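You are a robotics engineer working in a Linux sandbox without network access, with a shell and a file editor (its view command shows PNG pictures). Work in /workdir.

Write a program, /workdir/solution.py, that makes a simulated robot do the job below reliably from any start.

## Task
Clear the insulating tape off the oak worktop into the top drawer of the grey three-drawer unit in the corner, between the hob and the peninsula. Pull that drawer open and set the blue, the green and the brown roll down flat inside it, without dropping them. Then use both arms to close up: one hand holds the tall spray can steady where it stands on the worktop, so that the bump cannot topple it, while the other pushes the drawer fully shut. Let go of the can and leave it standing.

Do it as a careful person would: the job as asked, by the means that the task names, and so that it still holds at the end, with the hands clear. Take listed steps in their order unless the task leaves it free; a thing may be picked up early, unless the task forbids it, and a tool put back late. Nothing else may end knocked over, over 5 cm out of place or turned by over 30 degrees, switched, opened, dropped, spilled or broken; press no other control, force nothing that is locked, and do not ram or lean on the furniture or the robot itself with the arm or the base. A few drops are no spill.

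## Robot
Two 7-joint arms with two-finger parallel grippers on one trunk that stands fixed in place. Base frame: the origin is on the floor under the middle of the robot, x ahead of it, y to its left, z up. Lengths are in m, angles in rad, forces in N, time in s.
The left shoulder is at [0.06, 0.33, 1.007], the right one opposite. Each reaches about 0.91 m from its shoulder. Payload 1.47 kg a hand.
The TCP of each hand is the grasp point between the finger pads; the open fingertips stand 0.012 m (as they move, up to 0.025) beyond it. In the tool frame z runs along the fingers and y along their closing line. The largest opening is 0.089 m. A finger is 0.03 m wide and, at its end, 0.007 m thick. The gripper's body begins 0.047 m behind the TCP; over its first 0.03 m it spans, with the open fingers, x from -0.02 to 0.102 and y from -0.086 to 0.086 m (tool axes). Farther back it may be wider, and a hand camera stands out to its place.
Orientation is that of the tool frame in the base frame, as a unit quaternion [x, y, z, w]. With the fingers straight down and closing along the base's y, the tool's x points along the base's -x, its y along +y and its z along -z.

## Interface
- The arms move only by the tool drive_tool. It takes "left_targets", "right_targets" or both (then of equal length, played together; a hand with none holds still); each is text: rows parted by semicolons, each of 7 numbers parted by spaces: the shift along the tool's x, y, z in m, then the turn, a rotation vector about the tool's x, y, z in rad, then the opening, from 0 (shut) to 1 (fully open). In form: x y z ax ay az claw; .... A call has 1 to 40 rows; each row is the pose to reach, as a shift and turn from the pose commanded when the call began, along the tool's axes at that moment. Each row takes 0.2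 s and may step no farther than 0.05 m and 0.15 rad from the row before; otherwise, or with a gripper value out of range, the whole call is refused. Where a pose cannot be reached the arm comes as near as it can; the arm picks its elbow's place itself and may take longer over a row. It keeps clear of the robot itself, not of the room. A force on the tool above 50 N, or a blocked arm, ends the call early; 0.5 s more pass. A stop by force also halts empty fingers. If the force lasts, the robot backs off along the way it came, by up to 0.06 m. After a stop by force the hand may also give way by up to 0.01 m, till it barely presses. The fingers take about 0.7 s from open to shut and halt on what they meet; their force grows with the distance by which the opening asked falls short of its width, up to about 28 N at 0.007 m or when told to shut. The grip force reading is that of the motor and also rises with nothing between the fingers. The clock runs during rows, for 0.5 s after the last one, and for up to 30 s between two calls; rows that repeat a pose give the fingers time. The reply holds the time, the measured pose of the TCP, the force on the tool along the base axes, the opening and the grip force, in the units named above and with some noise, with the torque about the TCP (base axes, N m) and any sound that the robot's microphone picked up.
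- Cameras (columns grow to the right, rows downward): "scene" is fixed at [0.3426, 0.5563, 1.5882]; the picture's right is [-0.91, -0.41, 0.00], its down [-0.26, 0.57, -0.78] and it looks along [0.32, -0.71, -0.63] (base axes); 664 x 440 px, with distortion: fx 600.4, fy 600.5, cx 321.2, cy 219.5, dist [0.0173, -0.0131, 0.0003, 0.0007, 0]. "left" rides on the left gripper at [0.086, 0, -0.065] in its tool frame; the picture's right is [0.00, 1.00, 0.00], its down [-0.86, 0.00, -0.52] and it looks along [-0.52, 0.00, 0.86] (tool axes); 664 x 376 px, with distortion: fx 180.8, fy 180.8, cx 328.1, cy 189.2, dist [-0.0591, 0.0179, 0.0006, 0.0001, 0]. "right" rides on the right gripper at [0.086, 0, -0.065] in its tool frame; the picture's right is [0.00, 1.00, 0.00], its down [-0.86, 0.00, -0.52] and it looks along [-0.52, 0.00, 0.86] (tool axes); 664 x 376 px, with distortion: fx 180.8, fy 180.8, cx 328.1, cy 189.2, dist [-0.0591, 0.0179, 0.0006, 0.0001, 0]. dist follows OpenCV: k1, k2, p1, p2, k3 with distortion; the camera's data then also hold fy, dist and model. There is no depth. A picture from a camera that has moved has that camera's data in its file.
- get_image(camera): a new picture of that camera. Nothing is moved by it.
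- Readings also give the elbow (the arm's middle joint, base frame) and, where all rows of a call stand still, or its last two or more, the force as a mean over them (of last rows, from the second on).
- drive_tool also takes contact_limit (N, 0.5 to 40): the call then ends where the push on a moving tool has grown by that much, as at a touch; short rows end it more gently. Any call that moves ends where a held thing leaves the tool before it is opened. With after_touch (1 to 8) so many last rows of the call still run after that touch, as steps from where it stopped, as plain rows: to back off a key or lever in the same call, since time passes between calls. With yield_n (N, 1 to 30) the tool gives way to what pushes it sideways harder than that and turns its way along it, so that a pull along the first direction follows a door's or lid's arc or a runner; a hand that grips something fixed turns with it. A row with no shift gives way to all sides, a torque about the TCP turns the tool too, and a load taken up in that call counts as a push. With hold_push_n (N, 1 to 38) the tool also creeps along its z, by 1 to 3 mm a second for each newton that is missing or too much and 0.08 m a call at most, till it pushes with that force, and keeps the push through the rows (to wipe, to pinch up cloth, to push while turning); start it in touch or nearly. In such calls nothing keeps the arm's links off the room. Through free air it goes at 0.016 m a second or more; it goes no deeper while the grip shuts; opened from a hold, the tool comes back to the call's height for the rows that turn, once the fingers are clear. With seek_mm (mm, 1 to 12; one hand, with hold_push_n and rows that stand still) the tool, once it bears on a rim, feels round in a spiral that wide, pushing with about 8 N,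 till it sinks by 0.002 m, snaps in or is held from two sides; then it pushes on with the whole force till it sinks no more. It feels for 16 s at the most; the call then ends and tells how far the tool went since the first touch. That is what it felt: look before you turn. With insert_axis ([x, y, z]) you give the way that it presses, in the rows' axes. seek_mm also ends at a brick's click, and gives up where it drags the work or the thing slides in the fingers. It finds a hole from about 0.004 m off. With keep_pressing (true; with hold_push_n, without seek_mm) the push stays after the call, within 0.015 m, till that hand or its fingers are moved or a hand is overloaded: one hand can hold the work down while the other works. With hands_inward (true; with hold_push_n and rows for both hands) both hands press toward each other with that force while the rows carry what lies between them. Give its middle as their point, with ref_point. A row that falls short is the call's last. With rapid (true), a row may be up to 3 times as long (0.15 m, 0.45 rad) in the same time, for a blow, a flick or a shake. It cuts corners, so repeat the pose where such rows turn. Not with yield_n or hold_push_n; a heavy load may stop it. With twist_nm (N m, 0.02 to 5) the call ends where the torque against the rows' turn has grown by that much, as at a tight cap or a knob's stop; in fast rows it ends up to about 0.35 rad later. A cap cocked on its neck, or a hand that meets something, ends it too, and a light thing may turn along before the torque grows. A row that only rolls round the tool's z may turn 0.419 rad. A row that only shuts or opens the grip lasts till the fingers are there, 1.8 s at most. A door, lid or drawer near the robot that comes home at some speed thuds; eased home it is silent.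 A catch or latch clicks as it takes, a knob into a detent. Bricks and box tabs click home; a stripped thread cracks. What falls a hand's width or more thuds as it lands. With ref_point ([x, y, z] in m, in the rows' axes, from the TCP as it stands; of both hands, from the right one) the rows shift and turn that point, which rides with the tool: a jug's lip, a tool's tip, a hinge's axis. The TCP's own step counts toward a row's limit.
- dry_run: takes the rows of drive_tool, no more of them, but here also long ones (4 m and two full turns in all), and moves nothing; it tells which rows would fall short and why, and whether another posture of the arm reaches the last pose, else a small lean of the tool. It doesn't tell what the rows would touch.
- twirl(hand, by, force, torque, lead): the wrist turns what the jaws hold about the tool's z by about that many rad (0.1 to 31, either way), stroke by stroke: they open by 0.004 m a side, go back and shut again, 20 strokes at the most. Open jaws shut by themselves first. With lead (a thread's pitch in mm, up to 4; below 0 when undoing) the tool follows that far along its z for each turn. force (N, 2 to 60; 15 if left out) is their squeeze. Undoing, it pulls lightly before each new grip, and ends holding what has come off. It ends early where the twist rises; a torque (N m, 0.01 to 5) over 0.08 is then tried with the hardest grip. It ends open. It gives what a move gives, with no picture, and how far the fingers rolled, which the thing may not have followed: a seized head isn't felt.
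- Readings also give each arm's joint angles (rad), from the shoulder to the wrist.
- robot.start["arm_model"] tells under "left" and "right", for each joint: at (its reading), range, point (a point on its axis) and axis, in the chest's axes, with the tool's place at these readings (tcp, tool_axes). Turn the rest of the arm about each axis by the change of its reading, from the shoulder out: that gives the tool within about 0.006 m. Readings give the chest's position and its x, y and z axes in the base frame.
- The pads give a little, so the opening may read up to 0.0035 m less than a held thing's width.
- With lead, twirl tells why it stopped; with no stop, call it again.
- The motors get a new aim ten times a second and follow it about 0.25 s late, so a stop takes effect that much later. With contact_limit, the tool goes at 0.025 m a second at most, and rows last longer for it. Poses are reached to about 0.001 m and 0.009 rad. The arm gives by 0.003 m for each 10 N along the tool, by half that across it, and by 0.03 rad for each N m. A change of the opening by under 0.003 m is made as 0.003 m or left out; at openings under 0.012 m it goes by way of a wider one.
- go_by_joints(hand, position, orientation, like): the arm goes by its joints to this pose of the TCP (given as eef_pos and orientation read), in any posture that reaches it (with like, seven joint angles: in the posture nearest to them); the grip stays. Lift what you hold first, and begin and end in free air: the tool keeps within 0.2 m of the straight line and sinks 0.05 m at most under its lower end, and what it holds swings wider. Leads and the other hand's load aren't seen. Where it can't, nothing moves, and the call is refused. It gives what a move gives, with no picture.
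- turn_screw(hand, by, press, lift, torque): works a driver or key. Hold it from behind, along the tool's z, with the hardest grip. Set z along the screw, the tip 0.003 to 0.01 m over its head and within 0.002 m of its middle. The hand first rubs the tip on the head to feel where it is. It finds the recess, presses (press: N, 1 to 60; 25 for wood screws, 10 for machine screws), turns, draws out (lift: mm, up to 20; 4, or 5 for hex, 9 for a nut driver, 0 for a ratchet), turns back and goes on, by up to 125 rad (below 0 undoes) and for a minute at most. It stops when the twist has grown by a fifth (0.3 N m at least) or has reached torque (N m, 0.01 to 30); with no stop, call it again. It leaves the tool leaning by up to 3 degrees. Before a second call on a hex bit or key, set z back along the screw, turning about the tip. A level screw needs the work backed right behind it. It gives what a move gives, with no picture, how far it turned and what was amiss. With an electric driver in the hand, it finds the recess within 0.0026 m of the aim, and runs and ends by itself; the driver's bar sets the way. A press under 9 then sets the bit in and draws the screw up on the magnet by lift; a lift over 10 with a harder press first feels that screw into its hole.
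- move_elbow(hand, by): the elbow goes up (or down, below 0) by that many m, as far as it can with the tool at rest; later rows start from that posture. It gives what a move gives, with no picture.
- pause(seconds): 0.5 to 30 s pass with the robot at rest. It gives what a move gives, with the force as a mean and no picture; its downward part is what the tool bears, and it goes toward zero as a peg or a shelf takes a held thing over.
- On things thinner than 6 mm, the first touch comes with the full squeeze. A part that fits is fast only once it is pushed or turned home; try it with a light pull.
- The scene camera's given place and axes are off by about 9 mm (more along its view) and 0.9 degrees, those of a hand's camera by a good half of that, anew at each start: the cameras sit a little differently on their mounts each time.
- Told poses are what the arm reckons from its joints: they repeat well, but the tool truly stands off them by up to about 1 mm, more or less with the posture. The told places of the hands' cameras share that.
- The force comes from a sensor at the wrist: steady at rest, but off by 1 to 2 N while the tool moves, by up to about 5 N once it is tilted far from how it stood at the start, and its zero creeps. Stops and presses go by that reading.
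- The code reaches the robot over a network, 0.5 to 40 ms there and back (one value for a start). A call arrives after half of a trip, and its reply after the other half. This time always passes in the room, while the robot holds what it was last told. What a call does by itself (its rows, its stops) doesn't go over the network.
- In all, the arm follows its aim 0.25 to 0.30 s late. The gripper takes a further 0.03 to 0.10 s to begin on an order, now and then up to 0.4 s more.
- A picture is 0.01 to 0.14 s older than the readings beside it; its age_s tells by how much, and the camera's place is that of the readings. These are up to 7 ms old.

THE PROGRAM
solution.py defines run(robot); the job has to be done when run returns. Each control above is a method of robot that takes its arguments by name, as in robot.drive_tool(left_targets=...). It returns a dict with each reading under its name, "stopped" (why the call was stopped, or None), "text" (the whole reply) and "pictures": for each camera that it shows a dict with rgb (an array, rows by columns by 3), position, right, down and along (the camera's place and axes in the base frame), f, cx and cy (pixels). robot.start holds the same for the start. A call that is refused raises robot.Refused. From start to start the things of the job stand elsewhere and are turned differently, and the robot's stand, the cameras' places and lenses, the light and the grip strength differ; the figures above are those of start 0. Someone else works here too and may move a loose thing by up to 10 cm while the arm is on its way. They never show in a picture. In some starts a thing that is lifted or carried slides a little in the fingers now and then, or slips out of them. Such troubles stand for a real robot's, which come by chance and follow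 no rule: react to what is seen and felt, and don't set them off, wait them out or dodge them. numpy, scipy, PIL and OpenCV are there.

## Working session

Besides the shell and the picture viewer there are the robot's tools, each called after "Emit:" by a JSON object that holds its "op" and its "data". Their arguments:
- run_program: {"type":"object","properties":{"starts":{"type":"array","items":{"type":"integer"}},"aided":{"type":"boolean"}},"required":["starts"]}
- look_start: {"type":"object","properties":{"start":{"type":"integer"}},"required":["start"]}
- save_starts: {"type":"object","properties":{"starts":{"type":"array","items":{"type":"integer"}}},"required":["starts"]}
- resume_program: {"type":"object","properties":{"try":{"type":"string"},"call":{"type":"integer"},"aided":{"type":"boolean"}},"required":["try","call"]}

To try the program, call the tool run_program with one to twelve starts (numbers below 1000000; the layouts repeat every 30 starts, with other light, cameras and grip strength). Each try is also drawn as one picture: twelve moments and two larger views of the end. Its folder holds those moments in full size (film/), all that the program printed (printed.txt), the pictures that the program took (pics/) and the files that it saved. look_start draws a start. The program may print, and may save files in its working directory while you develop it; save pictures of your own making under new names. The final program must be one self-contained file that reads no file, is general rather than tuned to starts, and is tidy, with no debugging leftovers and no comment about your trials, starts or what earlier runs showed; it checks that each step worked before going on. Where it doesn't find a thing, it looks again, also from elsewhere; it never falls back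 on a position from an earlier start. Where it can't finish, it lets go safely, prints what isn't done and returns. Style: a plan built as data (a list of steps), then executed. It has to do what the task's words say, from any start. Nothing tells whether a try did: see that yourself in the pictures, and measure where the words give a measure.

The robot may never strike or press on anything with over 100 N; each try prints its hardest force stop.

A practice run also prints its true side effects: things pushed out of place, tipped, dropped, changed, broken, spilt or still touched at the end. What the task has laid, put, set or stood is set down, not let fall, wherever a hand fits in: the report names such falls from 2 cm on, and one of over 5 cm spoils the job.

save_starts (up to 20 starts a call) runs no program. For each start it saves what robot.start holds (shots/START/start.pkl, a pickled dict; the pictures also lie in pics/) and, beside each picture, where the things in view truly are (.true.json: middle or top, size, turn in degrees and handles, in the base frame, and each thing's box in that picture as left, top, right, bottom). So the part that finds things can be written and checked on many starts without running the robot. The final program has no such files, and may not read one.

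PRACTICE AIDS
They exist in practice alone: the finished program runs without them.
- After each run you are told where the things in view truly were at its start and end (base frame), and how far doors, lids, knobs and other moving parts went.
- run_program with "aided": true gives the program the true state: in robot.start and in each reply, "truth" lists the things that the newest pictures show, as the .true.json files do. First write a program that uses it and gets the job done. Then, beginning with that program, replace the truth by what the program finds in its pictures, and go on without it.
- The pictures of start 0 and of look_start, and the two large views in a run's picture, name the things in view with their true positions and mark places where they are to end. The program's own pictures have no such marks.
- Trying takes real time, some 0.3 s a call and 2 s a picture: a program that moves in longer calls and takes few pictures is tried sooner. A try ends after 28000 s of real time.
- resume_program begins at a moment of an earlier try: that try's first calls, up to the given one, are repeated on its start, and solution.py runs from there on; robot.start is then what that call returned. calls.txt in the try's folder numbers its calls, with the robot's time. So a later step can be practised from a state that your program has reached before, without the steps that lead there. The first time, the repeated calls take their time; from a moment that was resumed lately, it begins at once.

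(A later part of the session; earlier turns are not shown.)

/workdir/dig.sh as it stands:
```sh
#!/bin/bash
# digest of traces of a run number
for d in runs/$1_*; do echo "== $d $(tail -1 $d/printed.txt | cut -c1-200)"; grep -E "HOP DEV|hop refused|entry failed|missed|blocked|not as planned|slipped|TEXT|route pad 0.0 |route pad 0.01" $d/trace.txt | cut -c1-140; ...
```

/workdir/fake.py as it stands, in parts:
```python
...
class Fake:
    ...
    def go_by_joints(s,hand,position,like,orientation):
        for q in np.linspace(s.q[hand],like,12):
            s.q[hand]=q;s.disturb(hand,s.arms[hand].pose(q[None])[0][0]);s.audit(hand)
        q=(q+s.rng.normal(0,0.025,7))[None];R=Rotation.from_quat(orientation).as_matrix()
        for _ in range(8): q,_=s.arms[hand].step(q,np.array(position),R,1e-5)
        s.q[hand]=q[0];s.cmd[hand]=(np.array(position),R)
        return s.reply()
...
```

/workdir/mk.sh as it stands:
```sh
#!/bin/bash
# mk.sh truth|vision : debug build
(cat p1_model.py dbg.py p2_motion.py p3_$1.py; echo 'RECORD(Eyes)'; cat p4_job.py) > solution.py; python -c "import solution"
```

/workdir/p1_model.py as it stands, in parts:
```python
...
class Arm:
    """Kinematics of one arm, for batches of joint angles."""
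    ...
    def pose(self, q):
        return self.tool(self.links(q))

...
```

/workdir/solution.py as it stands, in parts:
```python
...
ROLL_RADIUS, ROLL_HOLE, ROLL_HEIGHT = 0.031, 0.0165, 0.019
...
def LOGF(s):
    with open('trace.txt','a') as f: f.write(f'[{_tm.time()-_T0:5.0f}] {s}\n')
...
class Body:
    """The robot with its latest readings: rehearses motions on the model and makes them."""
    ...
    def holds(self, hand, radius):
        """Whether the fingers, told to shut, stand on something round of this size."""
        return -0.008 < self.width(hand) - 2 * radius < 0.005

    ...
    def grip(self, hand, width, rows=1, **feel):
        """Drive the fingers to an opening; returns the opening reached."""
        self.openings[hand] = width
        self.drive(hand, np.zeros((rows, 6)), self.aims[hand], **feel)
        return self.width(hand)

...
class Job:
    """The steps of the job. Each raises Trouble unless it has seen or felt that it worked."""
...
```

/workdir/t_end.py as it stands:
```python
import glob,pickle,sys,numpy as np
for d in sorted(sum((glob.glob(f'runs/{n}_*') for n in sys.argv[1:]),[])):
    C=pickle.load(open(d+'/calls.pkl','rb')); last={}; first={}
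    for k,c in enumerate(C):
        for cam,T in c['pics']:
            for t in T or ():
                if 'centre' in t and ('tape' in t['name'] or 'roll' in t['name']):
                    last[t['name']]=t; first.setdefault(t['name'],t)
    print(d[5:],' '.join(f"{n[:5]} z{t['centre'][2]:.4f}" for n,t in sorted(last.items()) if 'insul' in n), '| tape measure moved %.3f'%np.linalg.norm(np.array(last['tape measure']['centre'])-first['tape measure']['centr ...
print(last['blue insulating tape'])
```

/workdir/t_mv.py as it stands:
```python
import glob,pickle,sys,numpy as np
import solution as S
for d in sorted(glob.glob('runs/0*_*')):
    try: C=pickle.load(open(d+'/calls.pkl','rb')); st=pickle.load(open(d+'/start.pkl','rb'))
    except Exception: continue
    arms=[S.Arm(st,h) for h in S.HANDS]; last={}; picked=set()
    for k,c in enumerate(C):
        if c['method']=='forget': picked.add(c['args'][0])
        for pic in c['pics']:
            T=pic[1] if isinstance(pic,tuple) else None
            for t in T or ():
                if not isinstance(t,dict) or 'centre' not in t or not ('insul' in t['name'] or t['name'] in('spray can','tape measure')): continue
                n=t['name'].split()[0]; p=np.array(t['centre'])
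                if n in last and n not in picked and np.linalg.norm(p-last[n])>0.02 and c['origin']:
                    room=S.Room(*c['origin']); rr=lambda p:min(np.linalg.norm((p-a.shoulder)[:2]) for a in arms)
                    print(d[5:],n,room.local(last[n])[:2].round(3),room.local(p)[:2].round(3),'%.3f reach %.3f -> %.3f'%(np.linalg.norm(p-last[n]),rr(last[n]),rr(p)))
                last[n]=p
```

```bash
cd /workdir && cat > inject.py <<'E'


_line = Body.line
_left = {"n": [1, 3, 2], "k": 0, "rolls": 0}
def _faulty(self, hand, *a, **k):
    ok = _line(self, hand, *a, **k)
    if self.held[hand] is not None and self.holds(hand, ROLL_RADIUS):
        _left["k"] += 1
        if _left["n"] and _left.get("armed") and _left["k"] == _left["n"][0]:
            _left["n"].pop(0); _left["armed"] = False
            LOGF("INJECT")
            self.grip(hand, 0.072); self.grip(hand, 0)
    elif self.held[hand] is None:
        _left["k"] = 0
    return ok
Body.line = _faulty
_stow = Job.stow
def _armed(self, name, last_chance):
    _left["armed"] = True
    return _stow(self, name, last_chance)
PLAN = [(w, _armed if s is _stow else s, a) for w, s, a in PLAN]
E
./mk.sh vision && cp solution.py old/solution_vision_016.py && cat inject.py >> solution.py && python -c "import solution"
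```

```text
(no output)
```

Emit:
{"op": "run_program", "data": {"starts": [90,91,92,95], "aided": true}}

```text
start 90: the program ran to its end; ended at 344 s after 258 calls; force stops 0; side effects: tape green was dropped, not set down; picture: runs/017_start90/film.png
truly, at the start (base frame, m): upper corner drawer middle [0.761, -0.16, 0.756], slid to 0.0 (shut 0.0, open 0.42); blue insulating tape middle [0.799, 0.03, 0.919], turned -33.0 degrees; green insulating tape middle [0.804, -0.092, 0.919], turned -170.0 degrees; brown insulating tape middle [0.787, -0.201, 0.919], turned -166.0 degrees; spray can middle [0.734, 0.192, 0.999], turned -166.0 degrees; lid middle [0.734, 0.192, 1.083], turned -166.0 degrees
truly, at the end (base frame, m): upper corner drawer middle [0.761, -0.16, 0.756], slid to 0.0 (shut 0.0, open 0.42); spray can middle [0.734, 0.192, 0.999], turned -166.0 degrees
truly, parts that move: upper corner drawer slides from 0 (shut) to 420 (open) mm: 0 at the start, 0 to 293.6 on the way, 0 at the end; medium corner drawer slides from 0 (shut) to 420 (open) mm: 0 at the start, 0 to 0 on the way, 0 at the end; narrow peninsula cupboard door turns from 0 (shut) to 88 (open) degrees: 0 at the start, 0 to 0 on the way, 0 at the end; hob zone four key slides from 0 (shut) to 2 (open) mm: -0 at the start, -0 to -0 on the way, -0 at the end; hob zone three key slides from 0 (shut) to 2 (open) mm: -0 at the start, -0 to -0 on the way, -0 at the end; hob zone two key slides from 0 (shut) to 2 (open) mm: -0 at the start, -0 to -0 on the way, -0 at the end
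Done.

start 91: the program ran to its end; ended at 332 s after 248 calls; force stops 0; side effects: tape green was dropped, not set down; picture: runs/017_start91/film.png
truly, at the start (base frame, m): upper corner drawer middle [0.687, 0.39, 0.756], slid to 0.0 (shut 0.0, open 0.42); blue insulating tape middle [0.549, 0.571, 0.919], turned -27.0 degrees; green insulating tape middle [0.645, 0.508, 0.919], turned -64.0 degrees; brown insulating tape middle [0.735, 0.384, 0.919], turned 106.0 degrees; spray can middle [0.392, 0.464, 0.999], turned 46.0 degrees; lid middle [0.392, 0.464, 1.083], turned 46.0 degrees
truly, at the end (base frame, m): upper corner drawer middle [0.687, 0.39, 0.756], slid to 0.0 (shut 0.0, open 0.42); spray can middle [0.392, 0.464, 0.999], turned 46.0 degrees; lid middle [0.392, 0.464, 1.083], turned 46.0 degrees
truly, parts that move: upper corner drawer slides from 0 (shut) to 420 (open) mm: 0 at the start, 0 to 264.5 on the way, 0 at the end; medium corner drawer slides from 0 (shut) to 420 (open) mm: 0 at the start, 0 to 0 on the way, 0 at the end; narrow peninsula cupboard door turns from 0 (shut) to 88 (open) degrees: 0 at the start, 0 to 0 on the way, 0 at the end; hob zone four key slides from 0 (shut) to 2 (open) mm: -0 at the start, -0 to -0 on the way, -0 at the end; hob zone three key slides from 0 (shut) to 2 (open) mm: -0 at the start, -0 to -0 on the way, -0 at the end
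Done.

start 92: the program ran to its end; ended at 335 s after 251 calls; force stops 0; side effects: tape green was dropped, not set down; picture: runs/017_start92/film.png
truly, at the start (base frame, m): upper corner drawer middle [0.687, 0.461, 0.756], slid to 0.0 (shut 0.0, open 0.42); blue insulating tape middle [0.573, 0.632, 0.919], turned -105.0 degrees; green insulating tape middle [0.646, 0.533, 0.92], turned -135.0 degrees; brown insulating tape middle [0.769, 0.446, 0.919], turned -171.0 degrees; spray can middle [0.474, 0.521, 0.999], turned -89.0 degrees; lid middle [0.474, 0.521, 1.083], turned -89.0 degrees
truly, at the end (base frame, m): upper corner drawer middle [0.687, 0.461, 0.756], slid to 0.0 (shut 0.0, open 0.42); spray can middle [0.474, 0.521, 0.999], turned -89.0 degrees; lid middle [0.474, 0.521, 1.083], turned -89.0 degrees
truly, parts that move: upper corner drawer slides from 0 (shut) to 420 (open) mm: 0 at the start, 0 to 268.3 on the way, 0 at the end; narrow peninsula cupboard door turns from 0 (shut) to 88 (open) degrees: 0 at the start, 0 to 0 on the way, 0 at the end; medium corner drawer slides from 0 (shut) to 420 (open) mm: 0 at the start, 0 to 0 on the way, 0 at the end; hob zone four key slides from 0 (shut) to 2 (open) mm: -0 at the start, -0 to -0 on the way, -0 at the end
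Done.

start 95: the program ran to its end; ended at 438 s after 276 calls; force stops 0; side effects: none; picture: runs/017_start95/film.png
truly, at the start (base frame, m): upper corner drawer middle [0.811, -0.16, 0.756], slid to 0.0 (shut 0.0, open 0.42); blue insulating tape middle [0.836, 0.066, 0.919], turned -133.0 degrees; green insulating tape middle [0.861, -0.043, 0.92], turned 152.0 degrees; brown insulating tape middle [0.833, -0.21, 0.919], turned 180.0 degrees; spray can middle [0.652, -0.049, 0.999], turned 26.0 degrees; lid middle [0.652, -0.049, 1.083], turned 26.0 degrees
truly, at the end (base frame, m): upper corner drawer middle [0.811, -0.16, 0.756], slid to 0.0 (shut 0.0, open 0.42); spray can middle [0.652, -0.049, 0.999], turned 26.0 degrees
truly, parts that move: upper corner drawer slides from 0 (shut) to 420 (open) mm: 0 at the start, 0 to 293.9 on the way, 0 at the end; medium corner drawer slides from 0 (shut) to 420 (open) mm: 0 at the start, 0 to 0 on the way, 0 at the end; narrow peninsula cupboard door turns from 0 (shut) to 88 (open) degrees: 0 at the start, 0 to 0 on the way, 0 at the end; hob zone four key slides from 0 (shut) to 2 (open) mm: -0 at the start, -0 to -0 on the way, -0 at the end; hob zone one key slides from 0 (shut) to 2 (open) mm: -0 at the start, -0 to -0 on the way, -0 at the end; hob zone three key slides from 0 (shut) to 2 (open) mm: -0 at the start, -0 to -0 on the way, -0 at the end; hob zone two key slides from 0 (shut) to 2 (open) mm: -0 at the start, -0 to -0 on the way, -0 at the end
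Done.
```

```bash
cd /workdir && ./mk.sh vision; ./dig.sh 017; python t_end.py 017; for s in 90 91 92 95; do echo == $s; grep -A40 INJECT runs/017_start$s/trace.txt | grep -E "INJECT|eyes#.* look|touched" | cut -c1-200 | head -12; done
```

```text
== runs/017_start90 Done.
[   20] HOP DEVIATED 0.95
[  174] slipped
[  350] slipped
[  519] slipped
== runs/017_start91 Done.
[  175] slipped
[  350] slipped
[  520] slipped
[  647] route pad 0.01 ends [0.03  0.012] nodes 4
[  677] hop refused
== runs/017_start92 Done.
[  131] route pad 0.01 ends [0.03  0.018] nodes 3
[  174] slipped
[  344] slipped
[  517] slipped
== runs/017_start95 Done.
[   44] hop refused
[  219] missed blue
[  365] slipped
[  628] slipped
[  787] slipped
017_start90 blue  z0.7380 brown z0.7380 green z0.7380 | tape measure moved 0.000
017_start91 blue  z0.7380 brown z0.7380 green z0.7380 | tape measure moved 0.000
017_start92 blue  z0.7380 brown z0.7380 green z0.7380 | tape measure moved 0.000
017_start95 blue  z0.7380 brown z0.7380 green z0.7380 | tape measure moved 0.000
{'name': 'blue insulating tape', 'centre': [0.729, -0.332, 0.738], 'size': [0.062, 0.062, 0.019], 'yaw': 127.0, 'tilt': 0, 'foot_top_z': [0.728, 0.747]}
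== 90
[  170] INJECT
[  177]    eyes#13 look () -> None seen ['blue', 'brown', 'can', 'green'] out 0.298 can[0.187, 0.352] green[0.258, 0.067] brown[0.241, -0.041] blue[0.253, 0.185]
[  345] INJECT
[  352]    eyes#26 look () -> None seen ['blue', 'brown', 'can', 'green'] out 0.298 can[0.188, 0.352] brown[0.241, -0.041] blue[-0.065, 0.065] green[-0.085, -0.082]
[  516] INJECT
[  521]    eyes#39 look () -> None seen ['blue', 'brown', 'can', 'green'] out 0.298 can[0.188, 0.352] blue[-0.065, 0.065] green[-0.071, -0.077] brown[-0.06, -0.148]
== 91
[  171] INJECT
[  178]    eyes#12 look () -> None seen ['blue', 'brown', 'can', 'green'] out 0.265 can[0.057, 0.26] green[0.266, 0.114] brown[0.244, -0.037] blue[0.257, 0.228]
[  345] INJECT
[  353]    eyes#25 look () -> None seen ['blue', 'brown', 'can', 'green'] out 0.265 can[0.057, 0.259] brown[0.245, -0.037] blue[-0.074, 0.084] green[-0.085, -0.095]
[  516] INJECT
[  523]    eyes#38 look () -> None seen ['blue', 'brown', 'can', 'green'] out 0.265 can[0.057, 0.259] blue[-0.073, 0.084] green[-0.064, -0.083] brown[0.128, -0.059]
== 92
[  170] INJECT
[  177]    eyes#12 look () -> None seen ['blue', 'brown', 'can', 'green'] out 0.269 can[0.108, 0.194] green[0.24, 0.081] brown[0.267, -0.068] blue[0.247, 0.207]
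[  339] INJECT
[  346]    eyes#25 look () -> None seen ['blue', 'brown', 'can', 'green'] out 0.269 can[0.107, 0.194] brown[0.267, -0.069] blue[-0.072, -0.104] green[-0.055, 0.053]
[  513] INJECT
[  522]    eyes#38 look () -> None seen ['blue', 'brown', 'green'] out 0.269 can[0.107, 0.193] blue[-0.073, -0.104] green[-0.06, 0.074] brown[0.05, -0.137]
== 95
[  360] INJECT
[  368]    eyes#16 look () -> None seen ['blue', 'brown', 'can', 'green'] out 0.299 can[0.055, 0.111] green[0.266, 0.118] brown[0.239, -0.049] blue[0.298, 0.238]
[  623] INJECT
[  631]    eyes#29 look () -> None seen ['blue', 'brown', 'can', 'green'] out 0.299 can[0.056, 0.111] brown[0.239, -0.048] blue[-0.163, -0.172] green[-0.049, -0.159]
[  782] INJECT
[  790]    eyes#42 look () -> None seen ['blue', 'brown', 'can', 'green'] out 0.299 can[0.056, 0.11] blue[-0.167, -0.173] green[-0.056, 0.041] brown[0.102, -0.077]
```

View /workdir/runs/017_start91/film.png

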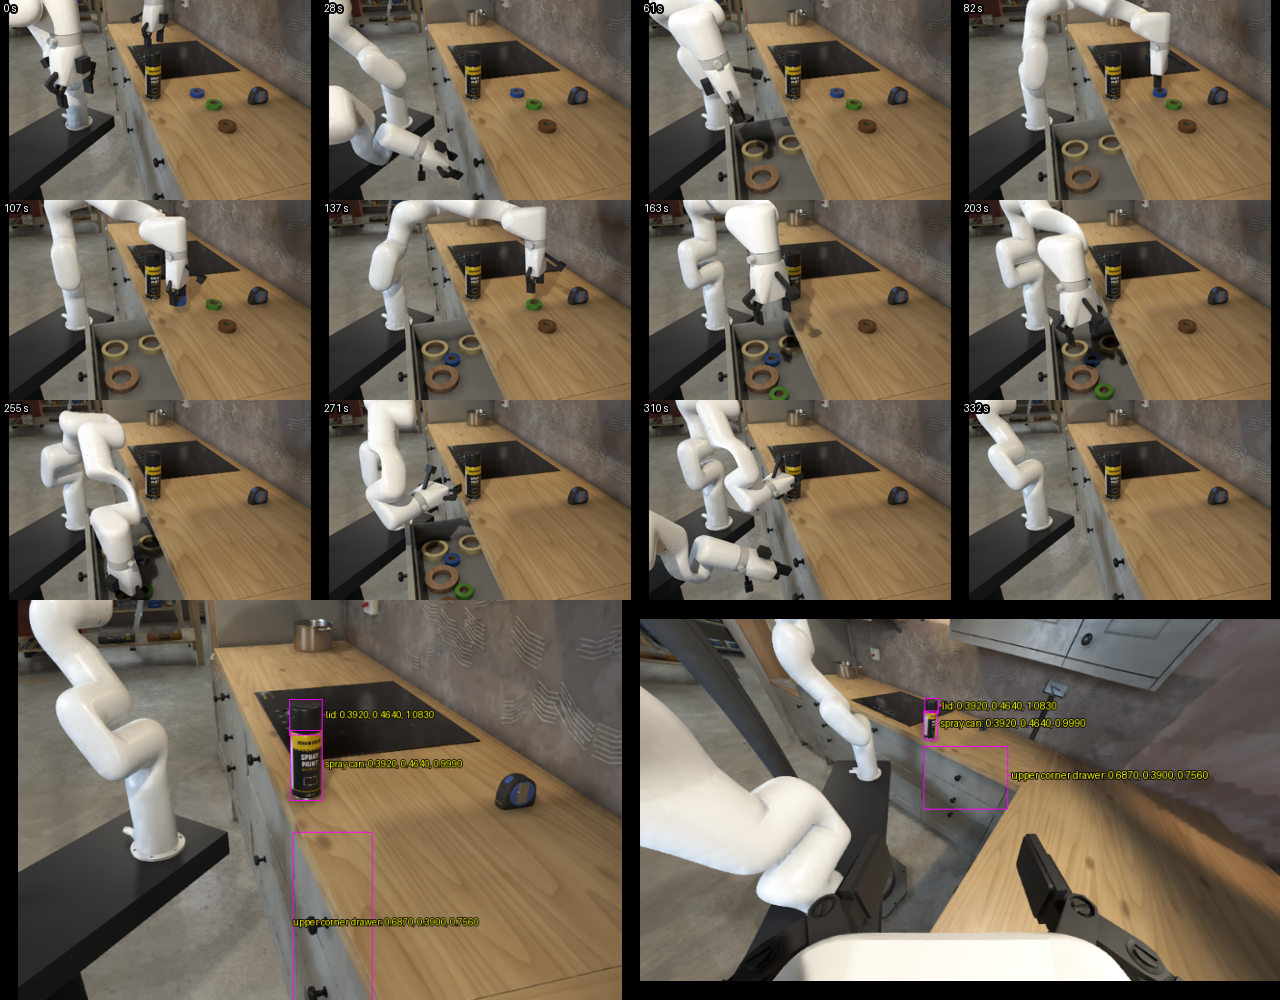

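Emit:
{"op": "run_program", "data": {"starts": [100,101,107,110,112,117,125,130,131,137,140,142], "aided": true}}

```text
start 100: the program ran to its end; ended at 269 s after 193 calls; force stops 0; side effects: none; picture: runs/018_start100/film.png
truly, at the start (base frame, m): upper corner drawer middle [0.811, -0.21, 0.756], slid to 0.0 (shut 0.0, open 0.42); blue insulating tape middle [0.868, 0.0, 0.919], turned 180.0 degrees; green insulating tape middle [0.869, -0.099, 0.92], turned -155.0 degrees; brown insulating tape middle [0.849, -0.231, 0.919], turned -35.0 degrees; spray can middle [0.933, 0.174, 0.999], turned 59.0 degrees
truly, at the end (base frame, m): upper corner drawer middle [0.811, -0.21, 0.756], slid to 0.0 (shut 0.0, open 0.42); spray can middle [0.933, 0.174, 0.999], turned 59.0 degrees
truly, parts that move: upper corner drawer slides from 0 (shut) to 420 (open) mm: 0 at the start, 0 to 293.3 on the way, 0 at the end; medium corner drawer slides from 0 (shut) to 420 (open) mm: 0 at the start, 0 to 0 on the way, 0 at the end; hob zone four key slides from 0 (shut) to 2 (open) mm: -0 at the start, -0 to -0 on the way, -0 at the end; hob zone three key slides from 0 (shut) to 2 (open) mm: -0 at the start, -0 to -0 on the way, -0 at the end; hob zone two key slides from 0 (shut) to 2 (open) mm: -0 at the start, -0 to -0 on the way, -0 at the end; hob zone one key slides from 0 (shut) to 2 (open) mm: -0 at the start, -0 to -0 on the way, -0 at the end; narrow peninsula cupboard door turns from 0 (shut) to 88 (open) degrees: 0 at the start, 0 to 0 on the way, 0 at the end
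Done.

start 101: the program ran to its end; ended at 297 s after 208 calls; force stops 0; side effects: none; picture: runs/018_start101/film.png
truly, at the start (base frame, m): upper corner drawer middle [0.811, -0.26, 0.756], slid to 0.0 (shut 0.0, open 0.42); blue insulating tape middle [0.836, -0.035, 0.919], turned -77.0 degrees; green insulating tape middle [0.843, -0.161, 0.92], turned -23.0 degrees; brown insulating tape middle [0.85, -0.31, 0.919], turned 180.0 degrees; spray can middle [0.648, 0.074, 0.999], turned -15.0 degrees; lid middle [0.648, 0.074, 1.083], turned -15.0 degrees
truly, at the end (base frame, m): upper corner drawer middle [0.811, -0.26, 0.756], slid to 0.0 (shut 0.0, open 0.42); spray can middle [0.648, 0.073, 0.999], turned -15.0 degrees
truly, parts that move: upper corner drawer slides from 0 (shut) to 420 (open) mm: 0 at the start, 0 to 294.6 on the way, 0 at the end; medium corner drawer slides from 0 (shut) to 420 (open) mm: 0 at the start, 0 to 0 on the way, 0 at the end; hob zone four key slides from 0 (shut) to 2 (open) mm: -0 at the start, -0 to -0 on the way, -0 at the end; narrow peninsula cupboard door turns from 0 (shut) to 88 (open) degrees: 0 at the start, 0 to 0 on the way, 0 at the end; hob zone three key slides from 0 (shut) to 2 (open) mm: -0 at the start, -0 to -0 on the way, -0 at the end; hob zone two key slides from 0 (shut) to 2 (open) mm: -0 at the start, -0 to -0 on the way, -0 at the end; hob zone one key slides from 0 (shut) to 2 (open) mm: -0 at the start, -0 to -0 on the way, -0 at the end
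Done.

start 107: the program ran to its end; ended at 270 s after 195 calls; force stops 0; side effects: none; picture: runs/018_start107/film.png
truly, at the start (base frame, m): upper corner drawer middle [0.811, -0.26, 0.756], slid to 0.0 (shut 0.0, open 0.42); blue insulating tape middle [0.86, -0.08, 0.919], turned 132.0 degrees; green insulating tape middle [0.869, -0.18, 0.92], turned 180.0 degrees; brown insulating tape middle [0.857, -0.298, 0.919], turned 23.0 degrees; spray can middle [0.676, -0.005, 0.999], turned 7.0 degrees; lid middle [0.676, -0.005, 1.083], turned 7.0 degrees
truly, at the end (base frame, m): upper corner drawer middle [0.811, -0.26, 0.756], slid to 0.0 (shut 0.0, open 0.42); spray can middle [0.675, -0.006, 0.999], turned 7.0 degrees
truly, parts that move: upper corner drawer slides from 0 (shut) to 420 (open) mm: 0 at the start, 0 to 293.4 on the way, 0 at the end; medium corner drawer slides from 0 (shut) to 420 (open) mm: 0 at the start, 0 to 0 on the way, 0 at the end; narrow peninsula cupboard door turns from 0 (shut) to 88 (open) degrees: 0 at the start, 0 to 0 on the way, 0 at the end; hob zone four key slides from 0 (shut) to 2 (open) mm: -0 at the start, -0 to -0 on the way, -0 at the end; hob zone three key slides from 0 (shut) to 2 (open) mm: -0 at the start, -0 to -0 on the way, -0 at the end; hob zone two key slides from 0 (shut) to 2 (open) mm: -0 at the start, -0 to -0 on the way, -0 at the end; hob zone one key slides from 0 (shut) to 2 (open) mm: -0 at the start, -0 to -0 on the way, -0 at the end
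Done.

start 110: the program ran to its end; ended at 260 s after 195 calls; force stops 0; side effects: none; picture: runs/018_start110/film.png
truly, at the start (base frame, m): upper corner drawer middle [0.811, -0.16, 0.756], slid to 0.0 (shut 0.0, open 0.42); blue insulating tape middle [0.848, 0.058, 0.919], turned 50.0 degrees; green insulating tape middle [0.831, -0.098, 0.919], turned 5.0 degrees; brown insulating tape middle [0.837, -0.214, 0.919], turned 71.0 degrees; spray can middle [0.656, 0.228, 0.999], turned -98.0 degrees; lid middle [0.656, 0.228, 1.083], turned -98.0 degrees
truly, at the end (base frame, m): upper corner drawer middle [0.811, -0.16, 0.756], slid to -0.0 (shut 0.0, open 0.42); spray can middle [0.656, 0.228, 0.999], turned -98.0 degrees; lid middle [0.656, 0.228, 1.083], turned -98.0 degrees
truly, parts that move: upper corner drawer slides from 0 (shut) to 420 (open) mm: 0 at the start, 0 to 292.8 on the way, -0 at the end; medium corner drawer slides from 0 (shut) to 420 (open) mm: 0 at the start, 0 to 0 on the way, 0 at the end; narrow peninsula cupboard door turns from 0 (shut) to 88 (open) degrees: 0 at the start, 0 to 0 on the way, 0 at the end; hob zone four key slides from 0 (shut) to 2 (open) mm: -0 at the start, -0 to -0 on the way, -0 at the end; hob zone three key slides from 0 (shut) to 2 (open) mm: -0 at the start, -0 to -0 on the way, -0 at the end; hob zone two key slides from 0 (shut) to 2 (open) mm: -0 at the start, -0 to -0 on the way, -0 at the end; hob zone one key slides from 0 (shut) to 2 (open) mm: -0 at the start, -0 to -0 on the way, -0 at the end
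Done.

start 112: the program ran to its end; ended at 328 s after 223 calls; force stops 0; side effects: none; picture: runs/018_start112/film.png
truly, at the start (base frame, m): upper corner drawer middle [0.811, -0.21, 0.756], slid to 0.0 (shut 0.0, open 0.42); blue insulating tape middle [0.868, -0.027, 0.919], turned 110.0 degrees; green insulating tape middle [0.85, -0.117, 0.92], turned 180.0 degrees; brown insulating tape middle [0.858, -0.229, 0.919], turned -114.0 degrees; spray can middle [0.645, -0.101, 0.999], turned -141.0 degrees; lid middle [0.645, -0.101, 1.083], turned -141.0 degrees
truly, at the end (base frame, m): upper corner drawer middle [0.811, -0.21, 0.756], slid to 0.0 (shut 0.0, open 0.42); spray can middle [0.645, -0.101, 0.999], turned -142.0 degrees
truly, parts that move: upper corner drawer slides from 0 (shut) to 420 (open) mm: 0 at the start, 0 to 294.4 on the way, 0 at the end; medium corner drawer slides from 0 (shut) to 420 (open) mm: 0 at the start, 0 to 0 on the way, 0 at the end; hob zone four key slides from 0 (shut) to 2 (open) mm: -0 at the start, -0 to -0 on the way, -0 at the end; hob zone three key slides from 0 (shut) to 2 (open) mm: -0 at the start, -0 to -0 on the way, -0 at the end; hob zone two key slides from 0 (shut) to 2 (open) mm: -0 at the start, -0 to -0 on the way, -0 at the end; hob zone one key slides from 0 (shut) to 2 (open) mm: -0 at the start, -0 to -0 on the way, -0 at the end; narrow peninsula cupboard door turns from 0 (shut) to 88 (open) degrees: 0 at the start, 0 to 0 on the way, 0 at the end
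Done.

start 117: the program ran to its end; ended at 292 s after 203 calls; force stops 0; side effects: none; picture: runs/018_start117/film.png
truly, at the start (base frame, m): upper corner drawer middle [0.811, -0.21, 0.756], slid to 0.0 (shut 0.0, open 0.42); blue insulating tape middle [0.837, 0.0, 0.919], turned 180.0 degrees; green insulating tape middle [0.845, -0.11, 0.919], turned -46.0 degrees; brown insulating tape middle [0.84, -0.231, 0.919], turned -51.0 degrees; spray can middle [0.765, 0.16, 0.999], turned -114.0 degrees; lid middle [0.765, 0.16, 1.083], turned -114.0 degrees
truly, at the end (base frame, m): upper corner drawer middle [0.811, -0.21, 0.756], slid to 0.0 (shut 0.0, open 0.42); spray can middle [0.765, 0.159, 0.999], turned -114.0 degrees
truly, parts that move: upper corner drawer slides from 0 (shut) to 420 (open) mm: 0 at the start, 0 to 293.4 on the way, 0 at the end; medium corner drawer slides from 0 (shut) to 420 (open) mm: 0 at the start, 0 to 0 on the way, 0 at the end; wide wall cupboard door turns from 0 (shut) to 90 (open) degrees: 0 at the start, 0 to 0 on the way, 0 at the end; hob zone four key slides from 0 (shut) to 2 (open) mm: -0 at the start, -0 to -0 on the way, -0 at the end; narrow peninsula cupboard door turns from 0 (shut) to 88 (open) degrees: 0 at the start, 0 to 0 on the way, 0 at the end; hob zone three key slides from 0 (shut) to 2 (open) mm: -0 at the start, -0 to -0 on the way, -0 at the end; hob zone two key slides from 0 (shut) to 2 (open) mm: -0 at the start, -0 to -0 on the way, -0 at the end; hob zone one key slides from 0 (shut) to 2 (open) mm: -0 at the start, -0 to -0 on the way, -0 at the end
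Done.

start 125: the program ran to its end; ended at 279 s after 195 calls; force stops 0; side effects: none; picture: runs/018_start125/film.png
truly, at the start (base frame, m): upper corner drawer middle [0.811, -0.16, 0.756], slid to 0.0 (shut 0.0, open 0.42); blue insulating tape middle [0.836, 0.066, 0.919], turned -133.0 degrees; green insulating tape middle [0.861, -0.043, 0.92], turned 152.0 degrees; brown insulating tape middle [0.833, -0.21, 0.919], turned 180.0 degrees; spray can middle [0.652, -0.049, 0.999], turned 26.0 degrees; lid middle [0.652, -0.049, 1.083], turned 26.0 degrees
truly, at the end (base frame, m): upper corner drawer middle [0.811, -0.16, 0.756], slid to -0.0 (shut 0.0, open 0.42); spray can middle [0.652, -0.049, 0.999], turned 26.0 degrees
truly, parts that move: upper corner drawer slides from 0 (shut) to 420 (open) mm: 0 at the start, 0 to 293.9 on the way, -0 at the end; medium corner drawer slides from 0 (shut) to 420 (open) mm: 0 at the start, 0 to 0 on the way, 0 at the end; narrow peninsula cupboard door turns from 0 (shut) to 88 (open) degrees: 0 at the start, 0 to 0 on the way, 0 at the end; hob zone four key slides from 0 (shut) to 2 (open) mm: -0 at the start, -0 to -0 on the way, -0 at the end
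Done.

start 130: the program ran to its end; ended at 283 s after 212 calls; force stops 0; side effects: none; picture: runs/018_start130/film.png
truly, at the start (base frame, m): upper corner drawer middle [0.812, -0.21, 0.756], slid to 0.0 (shut 0.0, open 0.42); blue insulating tape middle [0.868, 0.0, 0.919], turned -180.0 degrees; green insulating tape middle [0.869, -0.099, 0.92], turned -155.0 degrees; brown insulating tape middle [0.849, -0.231, 0.919], turned -35.0 degrees; spray can middle [0.933, 0.174, 0.999], turned 59.0 degrees
truly, at the end (base frame, m): upper corner drawer middle [0.812, -0.21, 0.756], slid to 0.0 (shut 0.0, open 0.42); spray can middle [0.933, 0.174, 0.999], turned 59.0 degrees
truly, parts that move: upper corner drawer slides from 0 (shut) to 420 (open) mm: 0 at the start, 0 to 294 on the way, 0 at the end; hob zone four key slides from 0 (shut) to 2 (open) mm: -0 at the start, -0 to -0 on the way, -0 at the end; hob zone three key slides from 0 (shut) to 2 (open) mm: -0 at the start, -0 to -0 on the way, -0 at the end; hob zone two key slides from 0 (shut) to 2 (open) mm: -0 at the start, -0 to -0 on the way, -0 at the end; hob zone one key slides from 0 (shut) to 2 (open) mm: -0 at the start, -0 to -0 on the way, -0 at the end; narrow peninsula cupboard door turns from 0 (shut) to 88 (open) degrees: 0 at the start, 0 to 0 on the way, 0 at the end; medium corner drawer slides from 0 (shut) to 420 (open) mm: 0 at the start, 0 to 0 on the way, 0 at the end
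Done.

start 131: the program ran to its end; ended at 280 s after 202 calls; force stops 0; side effects: none; picture: runs/018_start131/film.png
truly, at the start (base frame, m): upper corner drawer middle [0.811, -0.26, 0.756], slid to 0.0 (shut 0.0, open 0.42); blue insulating tape middle [0.836, -0.035, 0.919], turned -77.0 degrees; green insulating tape middle [0.843, -0.161, 0.92], turned -23.0 degrees; brown insulating tape middle [0.85, -0.31, 0.919], turned 180.0 degrees; spray can middle [0.648, 0.074, 0.999], turned -15.0 degrees; lid middle [0.648, 0.074, 1.083], turned -15.0 degrees
truly, at the end (base frame, m): upper corner drawer middle [0.811, -0.26, 0.756], slid to 0.0 (shut 0.0, open 0.42); spray can middle [0.647, 0.073, 0.999], turned -15.0 degrees
truly, parts that move: upper corner drawer slides from 0 (shut) to 420 (open) mm: 0 at the start, 0 to 293.3 on the way, 0 at the end; medium corner drawer slides from 0 (shut) to 420 (open) mm: 0 at the start, 0 to 0 on the way, 0 at the end; narrow peninsula cupboard door turns from 0 (shut) to 88 (open) degrees: 0 at the start, 0 to 0 on the way, 0 at the end; hob zone three key slides from 0 (shut) to 2 (open) mm: -0 at the start, -0 to -0 on the way, -0 at the end; hob zone two key slides from 0 (shut) to 2 (open) mm: -0 at the start, -0 to -0 on the way, -0 at the end; hob zone one key slides from 0 (shut) to 2 (open) mm: -0 at the start, -0 to -0 on the way, -0 at the end
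Done.

start 137: the program ran to its end; ended at 278 s after 196 calls; force stops 0; side effects: none; picture: runs/018_start137/film.png
truly, at the start (base frame, m): upper corner drawer middle [0.811, -0.26, 0.756], slid to 0.0 (shut 0.0, open 0.42); blue insulating tape middle [0.86, -0.08, 0.919], turned 132.0 degrees; green insulating tape middle [0.869, -0.18, 0.92], turned 180.0 degrees; brown insulating tape middle [0.857, -0.298, 0.919], turned 23.0 degrees; spray can middle [0.676, -0.005, 0.999], turned 7.0 degrees; lid middle [0.676, -0.005, 1.083], turned 7.0 degrees
truly, at the end (base frame, m): upper corner drawer middle [0.811, -0.26, 0.756], slid to 0.0 (shut 0.0, open 0.42); spray can middle [0.677, -0.005, 0.999], turned 8.0 degrees
truly, parts that move: upper corner drawer slides from 0 (shut) to 420 (open) mm: 0 at the start, 0 to 294 on the way, 0 at the end; medium corner drawer slides from 0 (shut) to 420 (open) mm: 0 at the start, 0 to 0 on the way, 0 at the end; hob zone four key slides from 0 (shut) to 2 (open) mm: -0 at the start, -0 to -0 on the way, -0 at the end; hob zone three key slides from 0 (shut) to 2 (open) mm: -0 at the start, -0 to -0 on the way, -0 at the end; narrow peninsula cupboard door turns from 0 (shut) to 88 (open) degrees: 0 at the start, 0 to 0 on the way, 0 at the end; hob zone two key slides from 0 (shut) to 2 (open) mm: -0 at the start, -0 to -0 on the way, -0 at the end; hob zone one key slides from 0 (shut) to 2 (open) mm: -0 at the start, -0 to -0 on the way, -0 at the end
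Done.

start 140: the program ran to its end; ended at 266 s after 192 calls; force stops 0; side effects: none; picture: runs/018_start140/film.png
truly, at the start (base frame, m): upper corner drawer middle [0.811, -0.16, 0.756], slid to 0.0 (shut 0.0, open 0.42); blue insulating tape middle [0.848, 0.058, 0.919], turned 50.0 degrees; green insulating tape middle [0.831, -0.098, 0.919], turned 5.0 degrees; brown insulating tape middle [0.837, -0.214, 0.919], turned 71.0 degrees; spray can middle [0.656, 0.228, 0.999], turned -98.0 degrees; lid middle [0.656, 0.228, 1.083], turned -98.0 degrees
truly, at the end (base frame, m): upper corner drawer middle [0.811, -0.16, 0.756], slid to 0.0 (shut 0.0, open 0.42); spray can middle [0.656, 0.228, 0.999], turned -98.0 degrees; lid middle [0.656, 0.228, 1.083], turned -98.0 degrees
truly, parts that move: upper corner drawer slides from 0 (shut) to 420 (open) mm: 0 at the start, 0 to 293.7 on the way, 0 at the end; hob zone four key slides from 0 (shut) to 2 (open) mm: -0 at the start, -0 to -0 on the way, -0 at the end; hob zone three key slides from 0 (shut) to 2 (open) mm: -0 at the start, -0 to -0 on the way, -0 at the end; medium corner drawer slides from 0 (shut) to 420 (open) mm: 0 at the start, 0 to 0 on the way, 0 at the end; narrow peninsula cupboard door turns from 0 (shut) to 88 (open) degrees: 0 at the start, 0 to 0 on the way, 0 at the end; hob zone two key slides from 0 (shut) to 2 (open) mm: -0 at the start, -0 to -0 on the way, -0 at the end; hob zone one key slides from 0 (shut) to 2 (open) mm: -0 at the start, -0 to -0 on the way, -0 at the end
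Done.

start 142: the program ran to its end; ended at 327 s after 225 calls; force stops 0; side effects: none; picture: runs/018_start142/film.png
truly, at the start (base frame, m): upper corner drawer middle [0.811, -0.21, 0.756], slid to 0.0 (shut 0.0, open 0.42); blue insulating tape middle [0.868, -0.027, 0.919], turned 110.0 degrees; green insulating tape middle [0.85, -0.117, 0.92], turned 180.0 degrees; brown insulating tape middle [0.858, -0.229, 0.919], turned -114.0 degrees; spray can middle [0.645, -0.101, 0.999], turned -141.0 degrees; lid middle [0.645, -0.101, 1.083], turned -141.0 degrees
truly, at the end (base frame, m): upper corner drawer middle [0.811, -0.21, 0.756], slid to 0.0 (shut 0.0, open 0.42); spray can middle [0.644, -0.102, 0.999], turned -142.0 degrees
truly, parts that move: upper corner drawer slides from 0 (shut) to 420 (open) mm: 0 at the start, 0 to 293.9 on the way, 0 at the end; hob zone four key slides from 0 (shut) to 2 (open) mm: -0 at the start, -0 to -0 on the way, -0 at the end; medium corner drawer slides from 0 (shut) to 420 (open) mm: 0 at the start, 0 to 0 on the way, 0 at the end; hob zone three key slides from 0 (shut) to 2 (open) mm: -0 at the start, -0 to -0 on the way, -0 at the end; hob zone two key slides from 0 (shut) to 2 (open) mm: -0 at the start, -0 to -0 on the way, -0 at the end; hob zone one key slides from 0 (shut) to 2 (open) mm: -0 at the start, -0 to -0 on the way, -0 at the end; narrow peninsula cupboard door turns from 0 (shut) to 88 (open) degrees: 0 at the start, 0 to 0 on the way, 0 at the end
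Done.
```

```bash
cd /workdir; ./dig.sh 018 | grep -v "route pad" | tr '\n' ' ' | sed 's/== runs/\n/g'; echo; python t_end.py 018 | cut -c1-70; python t_mv.py | tail -7
```

```text
/018_start100 Done. 
/018_start101 Done. [  209] missed blue 
/018_start107 Done. 
/018_start110 Done. 
/018_start112 Done. 
/018_start117 Done. [   28] HOP DEVIATED 3.48 [  519] HOP DEVIATED 3.83 [  519] entry failed [  529] HOP DEVIATED 3.15 [  529] entry failed [  655] HOP DEVIATED 0.85 
/018_start125 Done. 
/018_start130 Done. 
/018_start131 Done. [  186] missed blue 
/018_start137 Done. 
/018_start140 Done. 
/018_start142 Done. 
018_start100 blue  z0.7380 brown z0.7380 green z0.7380 | tape measure 
018_start101 blue  z0.7380 brown z0.7380 green z0.7380 | tape measure 
018_start107 blue  z0.7380 brown z0.7380 green z0.7380 | tape measure 
018_start110 blue  z0.7380 brown z0.7380 green z0.7380 | tape measure 
018_start112 blue  z0.7380 brown z0.7380 green z0.7380 | tape measure 
018_start117 blue  z0.7380 brown z0.7380 green z0.7380 | tape measure 
018_start125 blue  z0.7380 brown z0.7380 green z0.7380 | tape measure 
018_start130 blue  z0.7380 brown z0.7380 green z0.7380 | tape measure 
018_start131 blue  z0.7380 brown z0.7380 green z0.7380 | tape measure 
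018_start137 blue  z0.7380 brown z0.7380 green z0.7380 | tape measure 
018_start140 blue  z0.7380 brown z0.7380 green z0.7380 | tape measure 
018_start142 blue  z0.7380 brown z0.7380 green z0.7380 | tape measure 
{'name': 'blue insulating tape', 'centre': [0.809, -0.138, 0.738], 'si
015_start77 blue [0.264 0.181] [0.212 0.219] 0.064 reach 0.838 -> 0.803
015_start78 green [0.238 0.111] [0.156 0.12 ] 0.083 reach 0.746 -> 0.670
015_start79 green [0.255 0.111] [0.231 0.16 ] 0.055 reach 0.763 -> 0.753
016_start84 blue [0.242 0.209] [0.335 0.212] 0.093 reach 0.658 -> 0.745
017_start95 blue [0.24  0.228] [0.314 0.246] 0.076 reach 0.820 -> 0.885
018_start101 blue [0.24  0.224] [0.176 0.155] 0.094 reach 0.830 -> 0.747
018_start131 blue [0.239 0.225] [0.274 0.213] 0.037 reach 0.830 -> 0.859
```

```bash
cd /workdir && grep -v "kf \|edge \|fingers \|sight \|eyes#\|hop fine" runs/018_start117/trace.txt | grep -B5 -A3 "HOP DEV" | cut -c1-175
```

```text
[    3]       counter (array([ 0.5984375 , -0.21171875,  0.        , -0.003125  ]), np.float64(0.8573805909742818), np.float64(1.7334183474146139))
[   11] == find the rolls and the can
[   12] route pad 0.06 ends [0.03 0.03] nodes 2
[   12] hop left like [-0.029, -0.556, -0.842, 1.807, 0.958, 1.829, -1.333] bow 0.053 sag 0.000 self 0.135
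[   28] l t11.7 loc[-0.268, 0.683, 1.343] e[-0.1, 0.1, -0.3] F[-0.5, -1.0, 1.7] w0.0887 q[1.11, -0.6, -1.5, 1.2, -2.42, -1.66, 2.05]  
[   28] HOP DEVIATED 3.48
[   28] route pad 0.06 ends [0.03 0.03] nodes 2
[   28] hop right like [0.955, -0.188, -0.452, 1.597, -0.066, 1.474, -1.108] bow 0.011 sag 0.000 self 0.147
[   32] r t14.1 loc[-0.117, 0.071, 1.207] e[0.2, -0.1, -0.3] F[1.5, 0.7, -0.4] w0.0887 q[0.96, -0.19, -0.45, 1.6, -0.07, 1.47, -1.1]  
--
[  503] r t212.7 loc[-0.342, -0.248, 1.351] e[-0.2, -0.3, -0.1] F[4.0, 1.2, -1.6] w0.0887 q[-0.71, -0.76, -0.44, 1.92, 0.88, 1.84, -1.01]  
[  506] == hold the spray can
[  510] route pad 0.06 ends [0.03 0.03] nodes 2
[  510] hop left like [0.399, -0.272, -0.771, 1.851, 1.383, 1.466, -2.076] bow 0.032 sag 0.000 self 0.129
[  519] l t219.2 loc[-0.066, 0.527, 1.339] e[0.0, -0.3, -0.3] F[-0.8, -0.9, 1.7] w0.0883 q[1.93, -0.74, -1.7, 1.1, -2.44, -1.2, 1.43]  
[  519] HOP DEVIATED 3.83
[  519] entry failed
[  519] route pad 0.06 ends [0.03 0.03] nodes 2
[  519] hop left like [1.692, -0.476, -1.406, 1.449, -1.72, -1.189, 1.066] bow 0.019 sag 0.000 self 0.079
[  521] l t220.9 loc[-0.192, 0.385, 1.487] e[0.1, -0.2, -0.1] F[-1.2, -0.5, 2.0] w0.0883 q[1.7, -0.47, -1.42, 1.44, -1.72, -1.2, 1.07]  
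[  521] hop left like [1.45, -0.215, -1.106, 1.802, -0.998, -1.175, 0.705] bow 0.028 sag 0.000 self 0.080
[  529] l t226.1 loc[-0.189, 0.278, 1.502] e[-0.4, 0.1, 0.2] F[-2.0, -0.6, 1.6] w0.0883 q[0.77, -0.55, -0.3, 2.03, 2.15, 0.95, -2.37]  
[  529] HOP DEVIATED 3.15
[  529] entry failed
[  529] route pad 0.06 ends [0.03 0.03] nodes 3
[  529] hop left like [0.693, -0.326, -0.093, 1.949, 1.288, 1.174, -1.502] bow 0.028 sag 0.000 self 0.186
--
[  646] l t276.5 loc[-0.198, 0.524, 1.244] e[-0.3, 0.2, 0.2] F[-1.9, 0.6, -2.1] w0.0883 q[0.37, -0.01, 0.22, 1.51, -0.86, 2.29, 0.69]  
[  646] hop left like [0.337, -0.332, -0.401, 1.628, -0.018, 2.067, -0.505] bow 0.024 sag 0.004 self 0.093
[  650] l t278.6 loc[-0.253, 0.581, 1.202] e[0.2, 0.1, -0.1] F[0.7, 0.4, 0.0] w0.0883 q[0.33, -0.33, -0.4, 1.63, -0.02, 2.06, -0.51]  
[  650] hop left like [0.306, -0.65, -1.027, 1.75, 0.827, 1.845, -1.704] bow 0.036 sag 0.000 self 0.116
[  655] l t280.9 loc[-0.278, 0.692, 1.332] e[-0.0, 0.1, 0.0] F[-0.3, -0.9, 1.4] w0.0883 q[-0.54, -0.21, -0.64, 1.69, 1.19, 2.27, -1.94]  
[  655] HOP DEVIATED 0.85
[  656] route pad 0.06 ends [0.005 0.03 ] nodes 4
[  659] r t283.0 loc[-0.086, 0.113, 0.812] e[-0.2, -0.0, -0.3] F[2.8, 0.4, -0.9] w0.0 q[0.49, 0.34, 0.24, 2.49, -2.28, 1.06, -1.88]  
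[  662] r t284.4 loc[-0.086, 0.113, 0.812] e[0.1, -0.0, -0.3] F[2.6, 0.4, -0.7] w0.0887 q[0.49, 0.35, 0.24, 2.49, -2.28, 1.06, -1.88]  
```

```bash
cd /workdir && cp solution.py old/solution_vision_018.py && (cat p1_model.py; cat <<'E'


def run(robot):
    arm = Arm(robot.start, "left")
    home = np.array(robot.start["left_joint angles"])
    def go(goal, say=False):
        goal = np.array(goal, float); p, R = arm.pose(goal[None])
        try:
            r = robot.go_by_joints(hand="left", position=p[0].tolist(), like=goal.tolist(), orientation=Rotation.from_matrix(R[0]).as_quat().tolist())
        except robot.Refused as e:
            print(goal.round(2), "REFUSED", e); return
        q = np.array(r["left_joint angles"])
        print(goal.round(2), "dev %.2f" % np.abs(q - goal).max(), q.round(2) if np.abs(q - goal).max() > 0.15 else "", "z", R[0][:, 2].round(2), "x", R[0][:, 0].round(2))
        if say: print(r["text"][-500:])
    g = np.array([-0.029, -0.556, -0.842, 1.807, 0.958, 1.829, -1.333])
    safe = np.array([-0.38, -0.42, -0.57, 1.28, 0.44, 2.01, -2.24])
    go(safe); go(g, True)
    for j, d in ((6, 0.6), (6, -0.6), (6, 2.0), (0, 0.5), (0, -0.5), (4, -0.3), (4, 0.3), (5, 0.3), (5, -0.3), (3, 0.3), (1, 0.3), (2, 0.3)):
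        go(safe); h = g.copy(); h[j] += d; go(h)
E
) > solution.py
```

```text
(no output)
```

Emit:
{"op": "run_program", "data": {"starts": [117], "aided": true}}

```text
start 117: the program ran to its end; ended at 26 s after 26 calls; force stops 0; side effects: none; picture: runs/019_start117/film.png
truly, at the start (base frame, m): upper corner drawer middle [0.811, -0.21, 0.756], slid to 0.0 (shut 0.0, open 0.42); blue insulating tape middle [0.837, 0.0, 0.919], turned 180.0 degrees; green insulating tape middle [0.845, -0.11, 0.919], turned -46.0 degrees; brown insulating tape middle [0.84, -0.231, 0.919], turned -51.0 degrees; spray can middle [0.765, 0.16, 0.999], turned -114.0 degrees; lid middle [0.765, 0.16, 1.083], turned -114.0 degrees
truly, at the end (base frame, m): upper corner drawer middle [0.811, -0.21, 0.756], slid to 0.0 (shut 0.0, open 0.42); blue insulating tape middle [0.837, 0.0, 0.919], turned 180.0 degrees; green insulating tape middle [0.845, -0.11, 0.919], turned -46.0 degrees; brown insulating tape middle [0.84, -0.231, 0.919], turned -51.0 degrees; spray can middle [0.765, 0.16, 0.999], turned -114.0 degrees
truly, parts that move: upper corner drawer slides from 0 (shut) to 420 (open) mm: 0 at the start, 0 to 0 on the way, 0 at the end; hob zone three key slides from 0 (shut) to 2 (open) mm: -0 at the start, -0 to -0 on the way, -0 at the end; hob zone two key slides from 0 (shut) to 2 (open) mm: -0 at the start, -0 to -0 on the way, -0 at the end; hob zone four key slides from 0 (shut) to 2 (open) mm: -0 at the start, -0 to -0 on the way, -0 at the end; hob zone one key slides from 0 (shut) to 2 (open) mm: -0 at the start, -0 to -0 on the way, -0 at the end
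-0.42 -0.57  1.28  0.44  2.01 -2.24] dev 0.05  z [ 0.55 -0.23 -0.8 ] x [-0.05 -0.97  0.24]
[-0.03 -0.56 -0.84  1.81  0.96  1.83 -1.33] REFUSED it found no way there; nothing moved
[-0.38 -0.42 -0.57  1.28  0.44  2.01 -2.24] dev 0.05  z [ 0.55 -0.23 -0.8 ] x [-0.05 -0.97  0.24]
[-0.03 -0.56 -0.84  1.81  0.96  1.83 -0.73] REFUSED it found no way there; nothing moved
[-0.38 -0.42 -0.57  1.28  0.44  2.01 -2.24] dev 0.05  z [ 0.55 -0.23 -0.8 ] x [-0.05 -0.97  0.24]
[-0.03 -0.56 -0.84  1.81  0.96  1.83 -1.93] REFUSED it found no way there; nothing moved
[-0.38 -0.42 -0.57  1.28  0.44  2.01 -2.24] dev 0.05  z [ 0.55 -0.23 -0.8 ] x [-0.05 -0.97  0.24]
[-0.03 -0.56 -0.84  1.81  0.96  1.83  0.67] REFUSED it found no way there; nothing moved
[-0.38 -0.42 -0.57  1.28  0.44  2.01 -2.24] dev 0.05  z [ 0.55 -0.23 -0.8 ] x [-0.05 -0.97  0.24]
[ 0.47 -0.56 -0.84  1.81  0.96  1.83 -1.33] REFUSED it found no way there; nothing moved
[-0.38 -0.42 -0.57  1.28  0.44  2.01 -2.24] dev 0.05  z [ 0.55 -0.23 -0.8 ] x [-0.05 -0.97  0.24]
[-0.53 -0.56 -0.84  1.81  0.96  1.83 -1.33] REFUSED it found no way there; nothing moved
[-0.38 -0.42 -0.57  1.28  0.44  2.01 -2.24] dev 0.05  z [ 0.55 -0.23 -0.8 ] x [-0.05 -0.97  0.24]
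[-0.03 -0.56 -0.84  1.81  0.66  1.83 -1.33] dev 0.02  z [ 0.51 -0.7  -0.5 ] x [ 0.46 -0.26  0.85]
[-0.38 -0.42 -0.57  1.28  0.44  2.01 -2.24] dev 0.05  z [ 0.55 -0.23 -0.8 ] x [-0.05 -0.97  0.24]
[-0.03 -0.56 -0.84  1.81  1.26  1.83 -1.33] REFUSED it found no way there; nothing moved
[-0.38 -0.42 -0.57  1.28  0.44  2.01 -2.24] dev 0.05  z [ 0.55 -0.23 -0.8 ] x [-0.05 -0.97  0.24]
[-0.03 -0.56 -0.84  1.81  0.96  2.13 -1.33] REFUSED it found no way there; nothing moved
[-0.38 -0.42 -0.57  1.28  0.44  2.01 -2.24] dev 0.05  z [ 0.55 -0.23 -0.8 ] x [-0.05 -0.97  0.24]
[-0.03 -0.56 -0.84  1.81  0.96  1.53 -1.33] REFUSED it found no way there; nothing moved
[-0.38 -0.42 -0.57  1.28  0.44  2.01 -2.24] dev 0.05  z [ 0.55 -0.23 -0.8 ] x [-0.05 -0.97  0.24]
[-0.03 -0.56 -0.84  2.11  0.96  1.83 -1.33] dev 0.01  z [ 0.43 -0.89 -0.16] x [0.43 0.04 0.9 ]
[-0.38 -0.42 -0.57  1.28  0.44  2.01 -2.24] dev 0.05  z [ 0.55 -0.23 -0.8 ] x [-0.05 -0.97  0.24]
[-0.03 -0.26 -0.84  1.81  0.96  1.83 -1.33] dev 0.00  z [ 0.47 -0.8  -0.38] x [ 0.53 -0.09  0.85]
[-0.38 -0.42 -0.57  1.28  0.44  2.01 -2.24] dev 0.05  z [ 0.55 -0.23 -0.8 ] x [-0.05 -0.97  0.24]
[-0.03 -0.56 -0.54  1.81  0.96  1.83 -1.33] dev 3.48 [ 1.27 -0.45 -1.4   1.2  -2.42 -1.66  2.05] z [ 0.35 -0.86 -0.36] x [ 0.2  -0.31  0.93]
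```

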